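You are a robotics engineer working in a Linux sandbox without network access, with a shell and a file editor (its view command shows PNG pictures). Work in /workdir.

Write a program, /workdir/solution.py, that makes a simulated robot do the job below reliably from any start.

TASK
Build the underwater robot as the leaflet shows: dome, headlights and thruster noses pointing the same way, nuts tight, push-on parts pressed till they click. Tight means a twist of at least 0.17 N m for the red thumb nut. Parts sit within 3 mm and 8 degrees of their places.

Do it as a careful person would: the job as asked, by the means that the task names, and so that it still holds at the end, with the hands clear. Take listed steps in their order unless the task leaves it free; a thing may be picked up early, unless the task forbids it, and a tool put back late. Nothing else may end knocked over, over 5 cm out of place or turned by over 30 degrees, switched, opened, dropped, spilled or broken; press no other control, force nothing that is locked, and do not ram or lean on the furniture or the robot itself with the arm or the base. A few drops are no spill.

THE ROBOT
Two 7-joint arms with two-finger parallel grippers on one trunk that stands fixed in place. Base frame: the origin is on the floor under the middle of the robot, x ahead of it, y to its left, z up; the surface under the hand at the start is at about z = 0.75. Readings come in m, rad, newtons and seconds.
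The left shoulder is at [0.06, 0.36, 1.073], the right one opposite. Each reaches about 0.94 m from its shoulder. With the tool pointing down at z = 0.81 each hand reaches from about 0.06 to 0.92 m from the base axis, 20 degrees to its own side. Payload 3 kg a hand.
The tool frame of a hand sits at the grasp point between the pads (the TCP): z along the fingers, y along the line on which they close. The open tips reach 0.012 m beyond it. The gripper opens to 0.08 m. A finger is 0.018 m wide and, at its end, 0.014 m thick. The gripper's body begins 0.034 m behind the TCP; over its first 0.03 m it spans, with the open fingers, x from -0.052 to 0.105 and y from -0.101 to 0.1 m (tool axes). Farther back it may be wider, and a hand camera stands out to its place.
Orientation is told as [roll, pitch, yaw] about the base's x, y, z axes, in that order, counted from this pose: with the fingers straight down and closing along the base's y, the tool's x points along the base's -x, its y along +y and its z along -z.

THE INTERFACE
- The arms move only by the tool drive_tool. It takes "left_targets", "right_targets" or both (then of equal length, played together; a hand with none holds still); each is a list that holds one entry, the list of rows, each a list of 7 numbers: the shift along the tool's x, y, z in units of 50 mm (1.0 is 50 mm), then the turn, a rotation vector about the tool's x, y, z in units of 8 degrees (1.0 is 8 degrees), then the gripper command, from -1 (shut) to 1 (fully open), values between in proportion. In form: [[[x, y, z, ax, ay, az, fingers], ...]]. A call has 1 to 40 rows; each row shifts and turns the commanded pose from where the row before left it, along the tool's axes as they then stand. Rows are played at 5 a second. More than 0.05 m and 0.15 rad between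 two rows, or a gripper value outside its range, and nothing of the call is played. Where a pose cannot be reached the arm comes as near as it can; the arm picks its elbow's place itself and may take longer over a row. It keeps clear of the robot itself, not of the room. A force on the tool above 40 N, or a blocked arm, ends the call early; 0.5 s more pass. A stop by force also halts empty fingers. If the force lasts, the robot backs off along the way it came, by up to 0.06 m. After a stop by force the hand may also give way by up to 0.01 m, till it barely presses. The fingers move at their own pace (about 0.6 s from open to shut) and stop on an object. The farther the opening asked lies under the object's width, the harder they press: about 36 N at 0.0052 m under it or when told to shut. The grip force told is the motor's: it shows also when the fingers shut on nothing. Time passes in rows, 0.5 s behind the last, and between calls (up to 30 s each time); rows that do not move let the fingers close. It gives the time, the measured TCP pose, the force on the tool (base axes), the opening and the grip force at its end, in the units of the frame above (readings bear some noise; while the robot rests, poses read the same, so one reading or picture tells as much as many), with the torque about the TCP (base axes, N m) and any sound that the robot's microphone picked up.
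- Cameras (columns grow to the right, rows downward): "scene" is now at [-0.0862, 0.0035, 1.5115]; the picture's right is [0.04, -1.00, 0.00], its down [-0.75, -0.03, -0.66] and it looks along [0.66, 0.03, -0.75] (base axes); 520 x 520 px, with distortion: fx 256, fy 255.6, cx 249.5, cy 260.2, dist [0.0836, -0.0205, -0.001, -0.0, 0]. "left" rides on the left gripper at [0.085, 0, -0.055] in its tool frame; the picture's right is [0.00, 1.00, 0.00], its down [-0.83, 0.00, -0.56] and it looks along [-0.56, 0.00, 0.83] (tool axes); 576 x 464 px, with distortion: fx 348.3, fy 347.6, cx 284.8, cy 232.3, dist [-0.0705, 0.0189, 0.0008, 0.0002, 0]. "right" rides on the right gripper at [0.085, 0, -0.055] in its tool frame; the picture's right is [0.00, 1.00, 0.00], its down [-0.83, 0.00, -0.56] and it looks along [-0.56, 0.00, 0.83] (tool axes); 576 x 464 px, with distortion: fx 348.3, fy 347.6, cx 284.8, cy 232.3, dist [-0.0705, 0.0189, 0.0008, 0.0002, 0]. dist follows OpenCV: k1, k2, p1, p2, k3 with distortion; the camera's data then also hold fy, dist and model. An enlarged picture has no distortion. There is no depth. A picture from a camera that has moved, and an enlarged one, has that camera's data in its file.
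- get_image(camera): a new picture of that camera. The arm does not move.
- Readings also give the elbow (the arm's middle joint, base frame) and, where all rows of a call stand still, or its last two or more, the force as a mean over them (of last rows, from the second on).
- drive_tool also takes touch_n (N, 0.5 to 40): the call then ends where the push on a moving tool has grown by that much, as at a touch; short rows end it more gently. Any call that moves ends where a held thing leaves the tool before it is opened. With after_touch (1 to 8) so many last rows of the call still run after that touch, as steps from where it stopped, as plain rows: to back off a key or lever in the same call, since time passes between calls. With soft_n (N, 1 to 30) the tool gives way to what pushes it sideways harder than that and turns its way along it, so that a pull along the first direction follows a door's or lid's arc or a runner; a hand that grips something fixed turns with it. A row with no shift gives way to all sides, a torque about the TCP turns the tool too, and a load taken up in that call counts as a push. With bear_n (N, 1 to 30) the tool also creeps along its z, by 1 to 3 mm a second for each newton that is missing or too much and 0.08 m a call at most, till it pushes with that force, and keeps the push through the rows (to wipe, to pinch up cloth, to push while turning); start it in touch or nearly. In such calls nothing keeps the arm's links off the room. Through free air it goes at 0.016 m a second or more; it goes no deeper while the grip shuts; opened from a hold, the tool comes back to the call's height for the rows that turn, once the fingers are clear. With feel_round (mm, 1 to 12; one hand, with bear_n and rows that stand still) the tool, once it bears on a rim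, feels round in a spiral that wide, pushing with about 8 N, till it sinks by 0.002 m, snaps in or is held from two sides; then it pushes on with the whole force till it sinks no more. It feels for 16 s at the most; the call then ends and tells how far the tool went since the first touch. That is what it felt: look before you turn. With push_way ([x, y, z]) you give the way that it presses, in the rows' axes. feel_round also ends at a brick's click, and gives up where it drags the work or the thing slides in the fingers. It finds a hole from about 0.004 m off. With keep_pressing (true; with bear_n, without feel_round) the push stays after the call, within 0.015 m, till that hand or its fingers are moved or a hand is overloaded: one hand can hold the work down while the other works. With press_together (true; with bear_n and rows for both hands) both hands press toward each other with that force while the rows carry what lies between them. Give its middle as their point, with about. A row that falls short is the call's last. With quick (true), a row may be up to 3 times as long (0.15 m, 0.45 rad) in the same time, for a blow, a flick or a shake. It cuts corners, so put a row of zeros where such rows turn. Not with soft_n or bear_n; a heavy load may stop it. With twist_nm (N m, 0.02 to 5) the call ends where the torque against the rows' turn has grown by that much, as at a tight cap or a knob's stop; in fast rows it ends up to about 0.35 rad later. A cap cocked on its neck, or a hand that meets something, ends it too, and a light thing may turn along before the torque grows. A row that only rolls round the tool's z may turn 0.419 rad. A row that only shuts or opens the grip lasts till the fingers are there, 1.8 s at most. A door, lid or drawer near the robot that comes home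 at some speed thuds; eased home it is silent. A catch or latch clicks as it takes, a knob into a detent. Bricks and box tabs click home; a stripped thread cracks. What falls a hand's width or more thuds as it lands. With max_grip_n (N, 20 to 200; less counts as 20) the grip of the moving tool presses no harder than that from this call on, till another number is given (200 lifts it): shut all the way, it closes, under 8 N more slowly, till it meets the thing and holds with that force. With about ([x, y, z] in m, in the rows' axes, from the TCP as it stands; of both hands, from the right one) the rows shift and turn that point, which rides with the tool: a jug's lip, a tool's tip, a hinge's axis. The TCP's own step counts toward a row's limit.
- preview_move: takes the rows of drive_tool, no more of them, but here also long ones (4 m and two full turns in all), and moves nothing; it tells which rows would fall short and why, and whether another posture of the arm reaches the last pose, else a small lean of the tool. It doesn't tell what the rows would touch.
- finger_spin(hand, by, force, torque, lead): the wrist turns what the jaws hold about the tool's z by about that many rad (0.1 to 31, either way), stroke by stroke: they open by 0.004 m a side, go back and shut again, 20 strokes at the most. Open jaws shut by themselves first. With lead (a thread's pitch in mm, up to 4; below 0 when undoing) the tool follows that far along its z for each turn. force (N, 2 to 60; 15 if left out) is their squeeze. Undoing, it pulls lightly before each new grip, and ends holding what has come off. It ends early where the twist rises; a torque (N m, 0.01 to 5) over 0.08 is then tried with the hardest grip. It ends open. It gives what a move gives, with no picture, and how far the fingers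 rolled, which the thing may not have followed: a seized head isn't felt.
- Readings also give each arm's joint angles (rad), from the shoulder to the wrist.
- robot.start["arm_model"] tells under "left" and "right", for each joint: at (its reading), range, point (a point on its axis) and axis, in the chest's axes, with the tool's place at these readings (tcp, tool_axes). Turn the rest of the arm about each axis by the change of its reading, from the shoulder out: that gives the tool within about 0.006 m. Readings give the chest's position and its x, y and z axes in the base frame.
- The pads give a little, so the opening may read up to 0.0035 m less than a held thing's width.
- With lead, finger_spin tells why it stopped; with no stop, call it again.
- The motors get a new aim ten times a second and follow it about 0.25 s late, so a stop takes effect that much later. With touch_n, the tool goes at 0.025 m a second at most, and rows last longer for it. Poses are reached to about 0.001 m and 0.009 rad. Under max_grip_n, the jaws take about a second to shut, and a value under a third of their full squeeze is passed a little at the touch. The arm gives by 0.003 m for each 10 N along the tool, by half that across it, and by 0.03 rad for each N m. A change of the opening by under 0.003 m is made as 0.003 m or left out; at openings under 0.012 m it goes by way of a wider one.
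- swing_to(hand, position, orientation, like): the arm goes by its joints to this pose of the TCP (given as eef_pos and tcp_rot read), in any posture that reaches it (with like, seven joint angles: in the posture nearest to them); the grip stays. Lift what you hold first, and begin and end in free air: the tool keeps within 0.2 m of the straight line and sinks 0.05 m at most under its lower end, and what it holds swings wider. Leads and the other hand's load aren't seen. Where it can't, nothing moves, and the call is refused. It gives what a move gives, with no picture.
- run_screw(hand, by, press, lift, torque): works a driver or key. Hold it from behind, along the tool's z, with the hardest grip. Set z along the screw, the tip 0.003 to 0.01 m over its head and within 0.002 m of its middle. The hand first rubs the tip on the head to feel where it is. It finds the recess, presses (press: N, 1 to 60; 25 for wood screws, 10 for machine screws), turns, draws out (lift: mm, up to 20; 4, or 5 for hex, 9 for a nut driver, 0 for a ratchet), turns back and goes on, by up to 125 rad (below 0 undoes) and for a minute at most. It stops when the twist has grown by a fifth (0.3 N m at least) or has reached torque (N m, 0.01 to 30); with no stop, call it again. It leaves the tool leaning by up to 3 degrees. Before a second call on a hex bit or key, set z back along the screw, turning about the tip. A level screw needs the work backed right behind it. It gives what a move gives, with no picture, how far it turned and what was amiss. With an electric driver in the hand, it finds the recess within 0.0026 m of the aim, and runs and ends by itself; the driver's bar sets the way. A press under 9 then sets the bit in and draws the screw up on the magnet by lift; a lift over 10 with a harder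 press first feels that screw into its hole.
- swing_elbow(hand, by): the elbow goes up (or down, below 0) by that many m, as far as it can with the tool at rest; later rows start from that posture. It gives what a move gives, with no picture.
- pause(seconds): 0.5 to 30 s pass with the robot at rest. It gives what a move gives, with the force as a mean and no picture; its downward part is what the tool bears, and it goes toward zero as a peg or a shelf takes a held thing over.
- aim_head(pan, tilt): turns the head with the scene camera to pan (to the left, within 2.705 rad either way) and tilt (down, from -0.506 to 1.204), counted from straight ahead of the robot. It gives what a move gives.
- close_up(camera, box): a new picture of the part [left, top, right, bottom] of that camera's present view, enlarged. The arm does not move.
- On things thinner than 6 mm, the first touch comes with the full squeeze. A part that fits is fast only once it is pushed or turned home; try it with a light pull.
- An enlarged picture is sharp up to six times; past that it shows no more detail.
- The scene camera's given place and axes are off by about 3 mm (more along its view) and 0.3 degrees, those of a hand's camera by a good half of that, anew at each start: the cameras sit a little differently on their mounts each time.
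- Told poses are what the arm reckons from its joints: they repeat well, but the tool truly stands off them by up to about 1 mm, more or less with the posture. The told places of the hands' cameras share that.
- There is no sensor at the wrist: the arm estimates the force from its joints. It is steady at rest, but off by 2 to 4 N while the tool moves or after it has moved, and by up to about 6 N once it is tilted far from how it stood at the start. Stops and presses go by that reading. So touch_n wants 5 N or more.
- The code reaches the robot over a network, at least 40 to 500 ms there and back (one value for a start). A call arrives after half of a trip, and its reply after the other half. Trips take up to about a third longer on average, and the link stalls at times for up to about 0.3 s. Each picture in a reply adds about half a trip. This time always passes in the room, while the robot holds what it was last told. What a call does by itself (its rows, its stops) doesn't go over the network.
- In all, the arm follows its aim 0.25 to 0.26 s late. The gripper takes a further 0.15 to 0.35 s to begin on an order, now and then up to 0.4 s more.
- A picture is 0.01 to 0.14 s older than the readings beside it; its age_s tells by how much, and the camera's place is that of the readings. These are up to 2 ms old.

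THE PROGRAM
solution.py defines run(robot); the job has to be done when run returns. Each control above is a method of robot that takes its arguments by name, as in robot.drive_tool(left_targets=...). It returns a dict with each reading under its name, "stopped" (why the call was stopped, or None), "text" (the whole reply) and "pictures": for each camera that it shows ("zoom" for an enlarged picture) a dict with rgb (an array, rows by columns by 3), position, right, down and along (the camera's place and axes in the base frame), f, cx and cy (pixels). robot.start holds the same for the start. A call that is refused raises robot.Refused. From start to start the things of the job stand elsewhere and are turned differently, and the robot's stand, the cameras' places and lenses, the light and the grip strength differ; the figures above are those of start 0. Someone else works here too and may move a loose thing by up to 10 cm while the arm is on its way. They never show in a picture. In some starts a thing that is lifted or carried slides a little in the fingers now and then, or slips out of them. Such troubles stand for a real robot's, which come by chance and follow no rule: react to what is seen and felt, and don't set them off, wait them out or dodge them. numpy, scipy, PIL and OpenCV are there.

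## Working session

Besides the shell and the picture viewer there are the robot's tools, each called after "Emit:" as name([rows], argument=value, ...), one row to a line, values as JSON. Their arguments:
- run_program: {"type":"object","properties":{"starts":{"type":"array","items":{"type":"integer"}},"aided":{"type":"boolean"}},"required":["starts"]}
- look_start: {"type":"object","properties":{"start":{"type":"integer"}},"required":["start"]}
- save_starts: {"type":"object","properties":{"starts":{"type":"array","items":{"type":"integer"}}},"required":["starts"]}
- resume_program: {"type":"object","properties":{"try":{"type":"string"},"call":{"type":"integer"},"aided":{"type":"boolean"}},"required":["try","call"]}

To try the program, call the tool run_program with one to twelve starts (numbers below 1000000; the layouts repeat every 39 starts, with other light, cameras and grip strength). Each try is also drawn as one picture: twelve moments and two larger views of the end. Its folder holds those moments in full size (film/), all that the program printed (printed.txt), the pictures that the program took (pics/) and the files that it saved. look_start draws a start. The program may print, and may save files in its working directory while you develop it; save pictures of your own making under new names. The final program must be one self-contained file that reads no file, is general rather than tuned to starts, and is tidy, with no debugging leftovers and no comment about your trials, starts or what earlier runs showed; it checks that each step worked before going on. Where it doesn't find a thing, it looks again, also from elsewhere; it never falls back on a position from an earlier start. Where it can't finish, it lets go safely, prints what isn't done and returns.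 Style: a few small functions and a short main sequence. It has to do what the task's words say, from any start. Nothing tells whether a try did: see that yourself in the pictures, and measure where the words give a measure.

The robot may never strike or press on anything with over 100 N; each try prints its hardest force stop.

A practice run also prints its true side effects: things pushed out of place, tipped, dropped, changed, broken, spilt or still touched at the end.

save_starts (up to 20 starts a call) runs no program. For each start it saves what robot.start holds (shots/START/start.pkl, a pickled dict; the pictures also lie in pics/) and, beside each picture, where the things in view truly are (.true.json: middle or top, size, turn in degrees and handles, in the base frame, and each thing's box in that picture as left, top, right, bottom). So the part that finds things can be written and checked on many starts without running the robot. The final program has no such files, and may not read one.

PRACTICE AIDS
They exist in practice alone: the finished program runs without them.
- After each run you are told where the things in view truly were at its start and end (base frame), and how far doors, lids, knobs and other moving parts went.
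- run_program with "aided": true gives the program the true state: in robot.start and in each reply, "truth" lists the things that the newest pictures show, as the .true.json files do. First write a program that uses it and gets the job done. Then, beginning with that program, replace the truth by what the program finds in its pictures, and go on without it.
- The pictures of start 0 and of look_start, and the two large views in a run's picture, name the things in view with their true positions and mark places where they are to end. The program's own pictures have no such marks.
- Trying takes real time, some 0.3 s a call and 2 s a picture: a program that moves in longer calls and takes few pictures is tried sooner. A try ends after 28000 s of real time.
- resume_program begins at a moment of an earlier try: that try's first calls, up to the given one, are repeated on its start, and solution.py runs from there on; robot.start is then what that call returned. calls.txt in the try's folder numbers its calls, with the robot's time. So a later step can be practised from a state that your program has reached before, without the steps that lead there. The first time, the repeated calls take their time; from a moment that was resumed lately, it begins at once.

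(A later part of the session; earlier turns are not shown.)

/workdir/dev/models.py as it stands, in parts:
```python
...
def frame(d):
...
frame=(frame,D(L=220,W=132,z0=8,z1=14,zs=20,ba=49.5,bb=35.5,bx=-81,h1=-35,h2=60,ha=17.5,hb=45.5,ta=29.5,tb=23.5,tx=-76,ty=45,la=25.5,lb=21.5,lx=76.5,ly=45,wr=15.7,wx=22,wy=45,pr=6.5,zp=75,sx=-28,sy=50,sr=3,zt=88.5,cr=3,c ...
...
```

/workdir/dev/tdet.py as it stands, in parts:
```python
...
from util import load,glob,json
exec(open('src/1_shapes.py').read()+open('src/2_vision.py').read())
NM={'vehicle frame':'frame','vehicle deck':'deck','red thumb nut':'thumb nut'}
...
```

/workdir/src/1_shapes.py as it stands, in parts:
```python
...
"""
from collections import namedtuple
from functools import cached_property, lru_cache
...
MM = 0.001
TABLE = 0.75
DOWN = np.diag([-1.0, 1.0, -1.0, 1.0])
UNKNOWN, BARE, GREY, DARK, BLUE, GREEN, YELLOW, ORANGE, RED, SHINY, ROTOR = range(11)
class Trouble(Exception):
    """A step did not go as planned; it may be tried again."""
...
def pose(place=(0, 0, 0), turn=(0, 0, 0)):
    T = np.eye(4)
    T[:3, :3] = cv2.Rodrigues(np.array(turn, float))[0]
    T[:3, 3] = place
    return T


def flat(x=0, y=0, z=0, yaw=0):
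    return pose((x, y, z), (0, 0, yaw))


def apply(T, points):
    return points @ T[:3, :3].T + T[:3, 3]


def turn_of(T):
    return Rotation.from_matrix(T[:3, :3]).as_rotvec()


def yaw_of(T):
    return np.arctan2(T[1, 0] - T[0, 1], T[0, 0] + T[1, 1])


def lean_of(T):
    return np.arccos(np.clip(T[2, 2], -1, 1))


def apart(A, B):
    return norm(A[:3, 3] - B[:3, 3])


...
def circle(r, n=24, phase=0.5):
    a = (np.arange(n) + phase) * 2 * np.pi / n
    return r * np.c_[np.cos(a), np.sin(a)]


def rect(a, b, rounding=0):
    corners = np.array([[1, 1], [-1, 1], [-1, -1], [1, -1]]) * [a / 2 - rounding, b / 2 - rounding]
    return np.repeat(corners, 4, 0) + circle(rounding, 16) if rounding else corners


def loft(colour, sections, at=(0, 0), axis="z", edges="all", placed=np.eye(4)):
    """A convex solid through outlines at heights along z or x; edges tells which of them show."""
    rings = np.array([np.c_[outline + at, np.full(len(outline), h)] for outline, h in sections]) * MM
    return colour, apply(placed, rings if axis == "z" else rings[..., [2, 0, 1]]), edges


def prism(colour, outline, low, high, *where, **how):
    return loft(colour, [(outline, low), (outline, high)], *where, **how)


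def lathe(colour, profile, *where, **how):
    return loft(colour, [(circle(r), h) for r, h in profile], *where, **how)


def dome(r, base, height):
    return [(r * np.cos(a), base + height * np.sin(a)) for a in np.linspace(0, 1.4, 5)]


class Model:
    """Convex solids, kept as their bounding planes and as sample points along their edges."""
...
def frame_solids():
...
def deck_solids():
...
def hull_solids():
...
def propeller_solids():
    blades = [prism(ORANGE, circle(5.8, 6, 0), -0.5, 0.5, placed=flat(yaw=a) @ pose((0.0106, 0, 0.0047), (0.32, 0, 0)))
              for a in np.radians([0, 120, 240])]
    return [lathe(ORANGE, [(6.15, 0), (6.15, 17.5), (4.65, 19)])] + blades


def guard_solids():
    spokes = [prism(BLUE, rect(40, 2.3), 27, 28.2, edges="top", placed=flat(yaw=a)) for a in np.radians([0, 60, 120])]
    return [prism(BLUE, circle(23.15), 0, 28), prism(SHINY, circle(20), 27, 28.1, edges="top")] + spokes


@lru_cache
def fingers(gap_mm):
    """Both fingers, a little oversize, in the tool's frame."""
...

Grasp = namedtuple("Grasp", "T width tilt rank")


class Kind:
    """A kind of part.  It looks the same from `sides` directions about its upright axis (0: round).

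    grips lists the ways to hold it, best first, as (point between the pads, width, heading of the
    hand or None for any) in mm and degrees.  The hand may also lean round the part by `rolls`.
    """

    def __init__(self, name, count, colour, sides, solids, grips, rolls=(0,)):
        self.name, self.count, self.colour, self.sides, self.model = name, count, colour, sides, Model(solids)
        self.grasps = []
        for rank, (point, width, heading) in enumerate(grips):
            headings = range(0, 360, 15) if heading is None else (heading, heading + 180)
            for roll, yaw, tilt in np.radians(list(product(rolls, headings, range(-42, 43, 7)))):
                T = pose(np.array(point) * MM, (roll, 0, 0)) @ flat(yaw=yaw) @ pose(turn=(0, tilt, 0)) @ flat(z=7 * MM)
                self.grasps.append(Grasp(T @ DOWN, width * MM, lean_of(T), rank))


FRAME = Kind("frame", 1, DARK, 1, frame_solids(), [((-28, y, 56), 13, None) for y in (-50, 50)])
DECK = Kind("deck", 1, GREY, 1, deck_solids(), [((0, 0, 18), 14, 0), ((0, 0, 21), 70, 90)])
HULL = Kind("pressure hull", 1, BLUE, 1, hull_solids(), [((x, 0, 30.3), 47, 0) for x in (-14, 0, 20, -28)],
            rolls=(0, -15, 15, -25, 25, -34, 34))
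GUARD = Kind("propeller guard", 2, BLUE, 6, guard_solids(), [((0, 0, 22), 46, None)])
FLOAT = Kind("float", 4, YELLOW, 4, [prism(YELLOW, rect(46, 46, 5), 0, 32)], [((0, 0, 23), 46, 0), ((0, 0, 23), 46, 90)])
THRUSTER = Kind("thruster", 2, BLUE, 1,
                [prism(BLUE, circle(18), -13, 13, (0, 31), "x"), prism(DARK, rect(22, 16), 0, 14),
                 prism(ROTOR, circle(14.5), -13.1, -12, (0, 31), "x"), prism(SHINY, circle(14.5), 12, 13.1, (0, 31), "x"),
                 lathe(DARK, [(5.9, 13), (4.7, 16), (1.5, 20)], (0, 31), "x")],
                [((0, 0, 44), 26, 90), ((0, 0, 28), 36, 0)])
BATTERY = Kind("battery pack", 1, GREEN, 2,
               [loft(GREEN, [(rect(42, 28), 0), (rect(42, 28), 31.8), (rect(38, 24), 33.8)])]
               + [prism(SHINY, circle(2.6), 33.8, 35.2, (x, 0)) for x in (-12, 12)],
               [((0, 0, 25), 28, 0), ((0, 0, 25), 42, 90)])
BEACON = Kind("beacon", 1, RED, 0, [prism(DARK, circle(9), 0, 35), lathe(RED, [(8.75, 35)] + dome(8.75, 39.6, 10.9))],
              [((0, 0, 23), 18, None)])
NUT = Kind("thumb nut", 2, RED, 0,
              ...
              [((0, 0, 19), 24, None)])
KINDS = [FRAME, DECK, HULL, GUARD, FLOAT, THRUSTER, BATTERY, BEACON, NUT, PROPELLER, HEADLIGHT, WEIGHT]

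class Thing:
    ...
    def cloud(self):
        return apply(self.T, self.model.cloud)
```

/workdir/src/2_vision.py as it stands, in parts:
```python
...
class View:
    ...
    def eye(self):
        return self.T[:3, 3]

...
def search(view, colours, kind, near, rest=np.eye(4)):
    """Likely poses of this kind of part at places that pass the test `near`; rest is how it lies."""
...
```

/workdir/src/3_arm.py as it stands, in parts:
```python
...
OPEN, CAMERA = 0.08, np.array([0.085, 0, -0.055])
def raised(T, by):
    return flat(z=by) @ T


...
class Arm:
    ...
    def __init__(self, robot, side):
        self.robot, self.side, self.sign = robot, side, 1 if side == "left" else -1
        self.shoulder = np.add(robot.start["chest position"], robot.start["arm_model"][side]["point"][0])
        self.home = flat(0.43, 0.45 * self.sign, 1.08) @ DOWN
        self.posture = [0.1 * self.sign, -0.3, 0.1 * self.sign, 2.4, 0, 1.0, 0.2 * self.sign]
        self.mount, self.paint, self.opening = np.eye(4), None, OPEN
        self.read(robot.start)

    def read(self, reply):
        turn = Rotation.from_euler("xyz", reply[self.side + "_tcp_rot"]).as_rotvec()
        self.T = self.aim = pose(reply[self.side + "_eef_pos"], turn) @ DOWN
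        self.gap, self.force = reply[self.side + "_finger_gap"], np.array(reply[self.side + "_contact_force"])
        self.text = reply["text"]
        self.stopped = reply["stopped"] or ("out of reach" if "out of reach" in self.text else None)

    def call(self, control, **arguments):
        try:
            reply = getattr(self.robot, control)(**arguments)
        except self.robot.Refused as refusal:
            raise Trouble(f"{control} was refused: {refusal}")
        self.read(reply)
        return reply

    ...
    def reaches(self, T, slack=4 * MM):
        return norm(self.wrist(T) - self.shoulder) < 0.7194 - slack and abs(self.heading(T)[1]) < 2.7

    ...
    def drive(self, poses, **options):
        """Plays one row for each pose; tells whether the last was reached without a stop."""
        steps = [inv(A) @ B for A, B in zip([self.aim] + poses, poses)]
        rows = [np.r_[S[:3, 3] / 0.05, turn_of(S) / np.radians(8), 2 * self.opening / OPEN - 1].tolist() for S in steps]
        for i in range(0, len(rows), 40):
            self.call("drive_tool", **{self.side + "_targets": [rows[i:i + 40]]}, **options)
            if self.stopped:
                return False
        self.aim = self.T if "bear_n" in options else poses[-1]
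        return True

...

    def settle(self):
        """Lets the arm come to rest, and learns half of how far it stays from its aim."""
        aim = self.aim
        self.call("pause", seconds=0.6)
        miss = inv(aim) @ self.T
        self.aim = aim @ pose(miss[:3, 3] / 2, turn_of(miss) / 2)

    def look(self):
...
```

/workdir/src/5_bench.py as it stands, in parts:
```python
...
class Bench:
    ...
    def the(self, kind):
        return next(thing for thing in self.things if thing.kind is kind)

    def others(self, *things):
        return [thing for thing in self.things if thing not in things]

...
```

View /tmp/m.png

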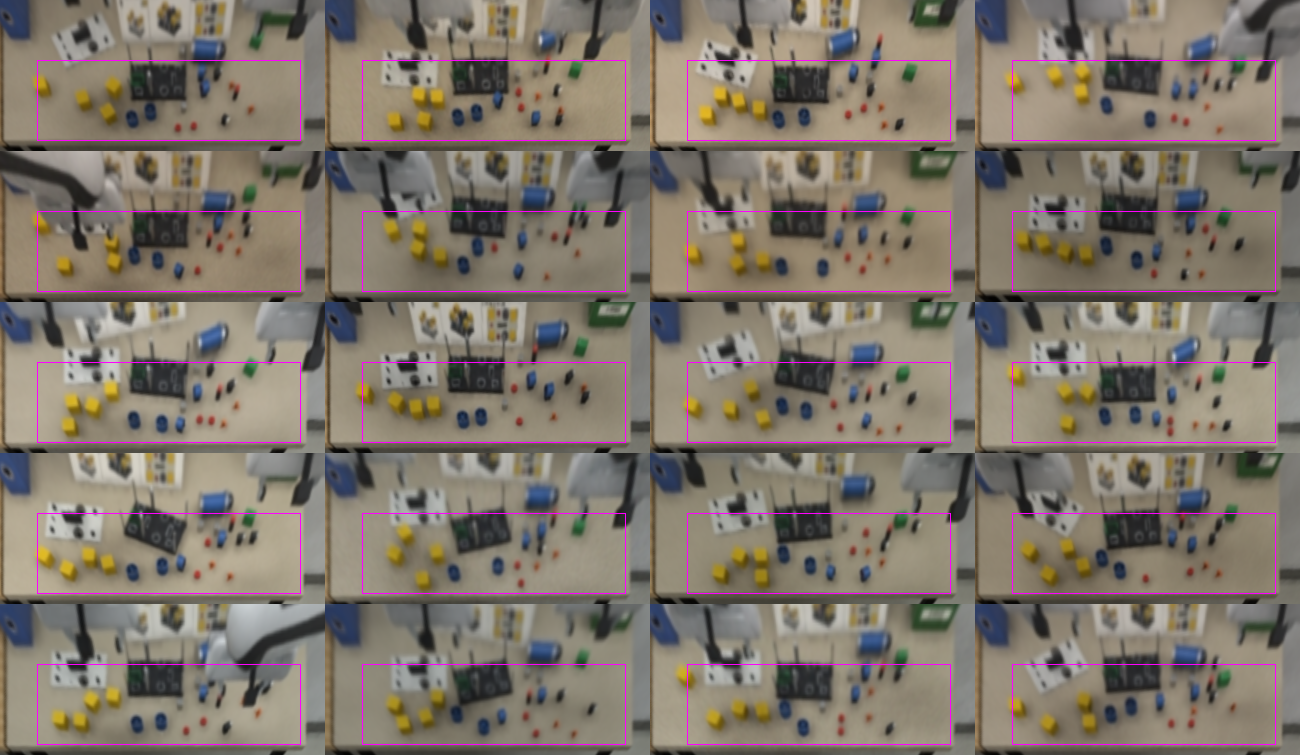

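```bash
cd /workdir; cp -r src /tmp/src_v1; python3 - <<'EOF'
import re
p='src/1_shapes.py'; s=open(p).read()
a=s.index('Grasp = namedtuple'); b=s.index('FRAME = Kind(')
s=s[:a]+'''class Kind:
    """A kind of part.  It looks the same from `sides` directions about its upright axis (0: round).

    grips lists the ways to hold it, best first, as (point between the pads, width, heading of the
    hand or None for any) in mm and degrees.  The hand may also lean round the part by `rolls`.
    A fallen part may be held by the `low_grips` as well.
    """

    def __init__(self, name, count, colour, sides, solids, grips, low_grips=(), rolls=(0,)):
        self.name, self.count, self.colour, self.sides, self.model = name, count, colour, sides, Model(solids)
        self.grips, self.low_grips, self.rolls = list(grips), list(low_grips), rolls


def across(heights, *widths):
    """Grips on a part's upright axis: across y and x with two widths, from any side with one."""
    return [((0, 0, z), w, h) for z in heights for w, h in zip(widths, (0, 90) if widths[1:] else [None])]


'''+s[b:]
a=s.index('FRAME = Kind('); b=s.index('KINDS = [')
s=s[:a]+'''FRAME = Kind("frame", 1, DARK, 1, frame_solids(), [((-28, y, 56), 13, None) for y in (-50, 50)])
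DECK = Kind("deck", 1, GREY, 1, deck_solids(), [((0, 0, 18), 14, 0), ((0, 0, 21), 70, 90)])
HULL = Kind("pressure hull", 1, BLUE, 1, hull_solids(), [((x, 0, 30.3), 47, 0) for x in (-14, 0, 20, -28)],
            rolls=(0, -15, 15, -25, 25, -34, 34))
GUARD = Kind("propeller guard", 2, BLUE, 6, guard_solids(), across([22], 46), across([14, 7], 46))
FLOAT = Kind("float", 4, YELLOW, 4, [prism(YELLOW, rect(46, 46, 5), 0, 32)], across([23], 46, 46), across([16, 9], 46, 46))
THRUSTER = Kind("thruster", 2, BLUE, 1, thruster_solids(), [((0, 0, 44), 26, 90), ((0, 0, 28), 36, 0)],
                [((0, y, 31), 26, 90) for y in (-13, 13)] + across([7], 16, 22))
BATTERY = Kind("battery pack", 1, GREEN, 2, battery_solids(), across([25], 28, 42), across([17, 9], 28, 42))
BEACON = Kind("beacon", 1, RED, 0, [prism(DARK, circle(9), 0, 35), lathe(RED, [(8.75, 35)] + dome(8.75, 39.6, 10.9))],
              across([23], 18), across([32], 18))
NUT = Kind("thumb nut", 2, RED, 0, nut_solids(), across([10.5], 24), across([7.5], 24))
PROPELLER = Kind("propeller", 2, ORANGE, 3, propeller_solids(), across([14.5], 12))
HEADLIGHT = Kind("headlight", 2, DARK, 1, headlight_solids(), [((-1.5, 0, 24), 22, 0), ((1.5, 0, 25), 27, 90)],
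                 across([7], 14, 18))
WEIGHT = Kind("ballast weight", 2, GREY, 0, weight_solids(), across([19], 24), across([14, 9], 24))
'''+s[b:]
s=s.replace('''@lru_cache
def fingers(''','''def thruster_solids():
    axis = (0, 31), "x"
    return [prism(BLUE, circle(18), -13, 13, *axis), prism(DARK, rect(22, 16), 0, 14),
            prism(ROTOR, circle(14.5), -13.1, -12, *axis), prism(SHINY, circle(14.5), 12, 13.1, *axis),
            lathe(DARK, [(5.9, 13), (4.7, 16), (1.5, 20)], *axis)]


def headlight_solids():
    axis = (0, 25), "x"
    return [lathe(DARK, [(8, -12), (11, -9), (11, 9)], *axis), prism(DARK, rect(18, 14), 0, 15.5),
            prism(GREY, circle(12.55), 9, 14.8, *axis), prism(SHINY, circle(10.5), 14.8, 15.1, *axis)]


def battery_solids():
    poles = [prism(SHINY, circle(2.6), 33.8, 35.2, (x, 0)) for x in (-12, 12)]
    return [loft(GREEN, [(rect(42, 28), 0), (rect(42, 28), 31.8), (rect(38, 24), 33.8)])] + poles


def nut_solids():
    return [prism(RED, circle(12.1), 4.6, 14.9), prism(RED, circle(7), 0, 4.6, edges="none"),
            prism(SHINY, circle(3.3), 14, 15, edges="top")]


def weight_solids():
    return [lathe(SHINY, [(12, 0), (12, 27), (11, 28)]), prism(GREY, circle(11), 27, 28.1, edges="none")]


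@lru_cache
def fingers(''')
s=s.replace('''        return apply(self.T, self.model.cloud)
''','''        return apply(self.T, self.model.cloud)

    @property
    def fallen(self):
        return self.base is None and (lean_of(self.T) > 0.1 or self.T[2, 3] > TABLE + 4 * MM)
''')
open(p,'w').write(s)

p='src/3_arm.py'; s=open(p).read()
s=s.replace('''        self.mount, self.paint, self.opening = np.eye(4), None, OPEN
''','''        self.mount, self.paint, self.opening, self.snapped = np.eye(4), None, OPEN, False
''')
s=s.replace('''        self.text = reply["text"]
        self.stopped = reply["stopped"] or ("out of reach" if "out of reach" in self.text else None)
''','''        self.stopped = reply["stopped"] or ("out of reach" if "out of reach" in reply["text"] else None)
        self.snapped |= bool(re.search("heard:.*(snap|click)", reply["text"]))
''').replace('''self.gap, self.force = reply[self.side + "_finger_gap"], np.array(reply[self.side + "_contact_force"])''','''self.gap = reply[self.side + "_finger_gap"]''')
s=s.replace('''self.aim = self.T if "bear_n" in options else poses[-1]''','self.aim = poses[-1]')
s=s.replace('''    def settle(self):
        """Lets the arm come to rest, and learns half of how far it stays from its aim."""
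        aim = self.aim
        self.call("pause", seconds=0.6)
        miss = inv(aim) @ self.T
        self.aim = aim @ pose(miss[:3, 3] / 2, turn_of(miss) / 2)
''','''    def press(self, force, **options):
        """Pushes straight down, then eases off again."""
        self.drive([self.aim] * 5, bear_n=force, push_way=(-self.T[2, :3]).tolist(), **options)
        self.drive([raised(self.aim, 6 * MM)], touch_n=5)
        self.aim = self.T

    def settle(self):
        """Lets the arm come to rest, and learns how far it stays from its aim (half of it, if that is little)."""
        aim = self.aim
        self.call("pause", seconds=0.6)
        miss, share = inv(aim) @ self.T, 0.5 if apart(aim, self.T) < 1.5 * MM else 1
        self.aim = aim @ pose(miss[:3, 3] * share, turn_of(miss) * share)
''')
open(p,'w').write(s)
p='src/1_shapes.py'; s=open(p).read(); s=s.replace('from collections import namedtuple','import re\nfrom collections import namedtuple'); open(p,'w').write(s)
EOF
cat > src/4_plan.py <<'EOF'
# ---------------------------------------------------------------- planning

HOVER = 0.05
Grasp = namedtuple("Grasp", "T width cost")
Move = namedtuple("Move", "cost arm grasp target")


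@lru_cache
def hand_boxes(opening):
    """The hand as boxes in the tool's frame: their lowest and highest corners, and their front corners."""
    w = opening / MM / 2
    boxes = [(-21, 21, -102, 102, -34), (-33, 33, -102, 102, -50), (-52, 0, -17, 17, -44), (70, 105, -14, 14, -47),
             (0, 105, -16, 16, -60), (-55, 55, -55, 55, -105)]
    for inner, outer, front in [(w, w + 15, 12), (w, w + 21, -7), (w, w + 27, -14)]:
        boxes += [(-10, 10, inner, outer, front), (-10, 10, -outer, -inner, front)]
    x0, x1, y0, y1, front = np.array(boxes).T * MM
    corners = np.vstack([np.c_[x, y, front] for x in (x0, x1) for y in (y0, y1)])
    return np.c_[x0, y0, front * 0 - 0.25], np.c_[x1, y1, front], corners


def hand_corners(T, opening):
    return apply(T, hand_boxes(opening)[2])


def clears_table(T, opening):
    return -T[2, 2] > 0.53 and hand_corners(T, opening)[:, 2].min() > TABLE + 2 * MM


def clearance(T, opening, points):
    """The least distance of the points from the hand at T, or on its way there along the fingers."""
    low, high, _ = hand_boxes(opening)
    points = apply(inv(T), points)
    points = points[(abs(points[:, :2]) < 0.125).all(1) & (points[:, 2] < 0.03)][:, None]
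    return norm(np.maximum(0, np.maximum(low - points, points - high)), axis=-1).min(initial=0.02)


@lru_cache
def grasps_of(kind, fallen=False):
    """The hand's poses round a part, in the part's frame.  A slanted hand may use a corner of its pads."""
    grasps = []
    for rank, (point, width, heading) in enumerate(kind.grips + kind.low_grips * fallen):
        headings = range(0, 360, 15) if heading is None else (heading, heading + 180)
        tilts = range(-180, 180, 6) if fallen else range(-49, 50, 7)
        for roll, yaw, tilt in np.radians(list(product(kind.rolls, headings, tilts))):
            for shift, depth in [(0, 7)] + [(-6, 9), (6, 9)] * int(fallen or abs(tilt) > 0.6):
                T = pose(np.array(point) * MM, (roll, 0, 0)) @ flat(yaw=yaw) @ pose(turn=(0, tilt, 0))
                grasps.append(Grasp(T @ flat(shift * MM, 0, depth * MM) @ DOWN, width * MM, 0.3 * rank + abs(shift) / 3))
    return [grasp for grasp in grasps if clearance(grasp.T, grasp.width + 8 * MM, kind.model.cloud) > 1.5 * MM]


def cloud_of(things):
    return np.vstack([thing.cloud for thing in things] + [np.zeros((1, 3))])


def hand_cost(arm, T, opening, points, need):
    """How awkward it is for the hand to be at T among the points; infinite with under `need` to spare."""
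    if not (clears_table(T, opening) and arm.reaches(T) and arm.reaches(raised(T, HOVER))):
        return np.inf
    corners, wrist = hand_corners(T, opening), arm.wrist(T)
    behind = corners[:, 0] - max(0.885, T[0, 3] + 0.045) - 0.3 * (corners[:, 2] - TABLE)
    under = points[norm(points[:, :2] - wrist[:2], axis=1) < 0.15, 2].max(initial=TABLE)
    room = clearance(T, opening, points) if behind.max() < 0 and wrist[2] - under > 0.07 else 0
    if room < need:
        return np.inf
    return max(0, 12 * MM / room - 1) + 0.1 * arm.heading(T)[1] ** 2 + 2.5 * lean_of(T @ DOWN)


def ways_to_take(bench, thing, others, upright=False):
    """The grasps with which the thing can be picked up, as moves without a target, best first.

    After failed tries the order is stirred, so that other grasps get their turn.
    """
    points, ways = cloud_of(others), []
    points = points[norm(points - thing.middle, axis=1) < 0.4]
    for arm, grasp in product(bench.arms, grasps_of(thing.kind, thing.fallen)):
        if not upright or grasp.T[2, 2] < -0.9999:
            cost = hand_cost(arm, thing.T @ grasp.T, grasp.width + 8 * MM, points, 2 * MM)
            ways.append(Move(cost + grasp.cost + bench.failures * bench.dice.random(), arm, grasp, None))
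    return sorted((way for way in ways if way.cost < np.inf), key=lambda way: way.cost)


def best_move(ways, targets, others):
    """Of these ways to take a thing, the best that can also put it at one of the targets, or None."""
    points, best, known = cloud_of(others), Move(np.inf, None, None, None), {}
    points = points[norm(points - targets[0][:3, 3], axis=1) < 0.4]
    for way, target in product(ways, targets):
        if way.cost >= best.cost:
            break
        T = target @ way.grasp.T
        key = way.arm, way.grasp.width, (T * 2000).round().astype(int).tobytes()
        if key not in known:
            known[key] = hand_cost(way.arm, T, way.grasp.width + 4 * MM, points, 0.8 * MM)
        if way.cost + known[key] < best.cost:
            best = way._replace(cost=way.cost + known[key], target=target)
    return best if best.arm else None


def turned(T, sides):
    """The poses that look like T to a part with so many sides."""
    return [T @ flat(yaw=2 * np.pi * k / (sides or 24)) for k in range(sides or 24)]


def gap_to_frame(points, sites):
    """How far the points lie from the outline of the frame at the nearest of these sites, seen from above."""
    beyond = [abs(apply(inv(site), points)[..., :2]) - [0.11, 0.068] for site in sites]
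    return norm(np.maximum(0, beyond), axis=-1).min(0)


def frame_way(bench, site):
    """Poses of the frame on its way to the site."""
    return [pose((bench.the(FRAME).T - site)[:3, 3] * share) @ site for share in (0, 0.3, 0.6)]


def rests(thing):
    """Ways to set a thing down, centred on the origin: upright, or as much nearer to that as can be."""
    lean, toppled_about = lean_of(thing.T), np.cross(thing.T[2, :3], [0, 0, 1])
    axis = max((grasp.T[:3, 1] for grasp in grasps_of(thing.kind)), key=lambda y: y @ toppled_about - abs(y[2]))
    turns = [pose(turn=axis * angle) for angle in (0, 0.15, 0.3, 0.45, np.pi / 2) if angle == 0 or angle < lean - 0.5]
    for T in turns + [thing.T] * int(lean > 0.5):
        yield pose(-np.r_[apply(T, thing.model.centre)[:2], apply(T, thing.model.cloud)[:, 2].min()]) @ T


def free_spots(bench, thing, rest, avoid):
    """Places on the table where the thing is out of the way and easy to take again, best first."""
    x, y = np.meshgrid(np.arange(0.5, 0.86, 0.01), np.arange(-0.6, 0.6, 0.01))
    spots, size = np.c_[x.ravel(), y.ravel(), np.full(x.size, TABLE)], norm(apply(rest, thing.model.cloud)[:, :2], axis=1).max()
    edge = np.array([cv2.pointPolygonTest(bench.outline, spot[:2], True) for spot in spots]) - size
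    room = KDTree(cloud_of(bench.others(thing))[:, :2]).query(spots[:, :2])[0] - size
    site = gap_to_frame(spots, frame_way(bench, bench.site) + [bench.the(FRAME).T]) - size
    good = (edge > (0.05 if lean_of(rest) > 0 else 0.015)) & (room > 0.012) & (site > 0.035) & (bench.stretch(spots) < 0.77)
    for point in avoid:
        good &= norm(spots[:, :2] - point[:2], axis=1) > 0.15 + size
    roomy = np.minimum(room, 0.15 if lean_of(thing.T) > 0.5 else 0.03)
    cost = norm(spots - thing.T[:3, 3], axis=1) - 6 * roomy - 3 * np.minimum(site, 0.06)
    return spots[good][cost[good].argsort()]


def move_to_free_spot(bench, thing, ways, avoid=()):
    """The best of these ways to take a thing that can also set it down somewhere free, or None."""
    yaws = [yaw_of(thing.T)] if thing.kind.sides != 1 else [-np.pi / 2, -np.pi / 2 - 0.5, -np.pi / 2 + 0.5]
    yaws = np.radians(range(0, 360, 30)) if lean_of(thing.T) > 0.5 else yaws
    for rest in rests(thing):
        fit = [way for way in ways if clears_table(raised(rest, TABLE) @ way.grasp.T, way.grasp.width + 4 * MM)]
        for spot in free_spots(bench, thing, rest, avoid)[:200:4] if fit else ():
            move = best_move(fit[:300], [flat(*spot, yaw) @ rest for yaw in yaws], bench.others(thing))
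            if move:
                return move
    return None


def hindrance(bench, thing, spared):
    """A loose part that keeps the hands from the thing, and the places that must stay free for them."""
    loose, options = [other for other in bench.loose() if other is not thing and other not in spared], []
    for way in ways_to_take(bench, thing, bench.others(thing, *loose))[:100]:
        T = thing.T @ way.grasp.T
        hindering = [other for other in loose if hand_cost(way.arm, T, way.grasp.width + 8 * MM, other.cloud, 2 * MM) == np.inf]
        if hindering:
            options.append((len(hindering), hindering[0], [T[:3, 3], way.arm.wrist(T)]))
    if not options:
        raise Trouble(f"there is no way to move the {thing.kind.name}")
    return min(options, key=lambda option: option[0])[1:]


EOF
```

```text
(no output)
```

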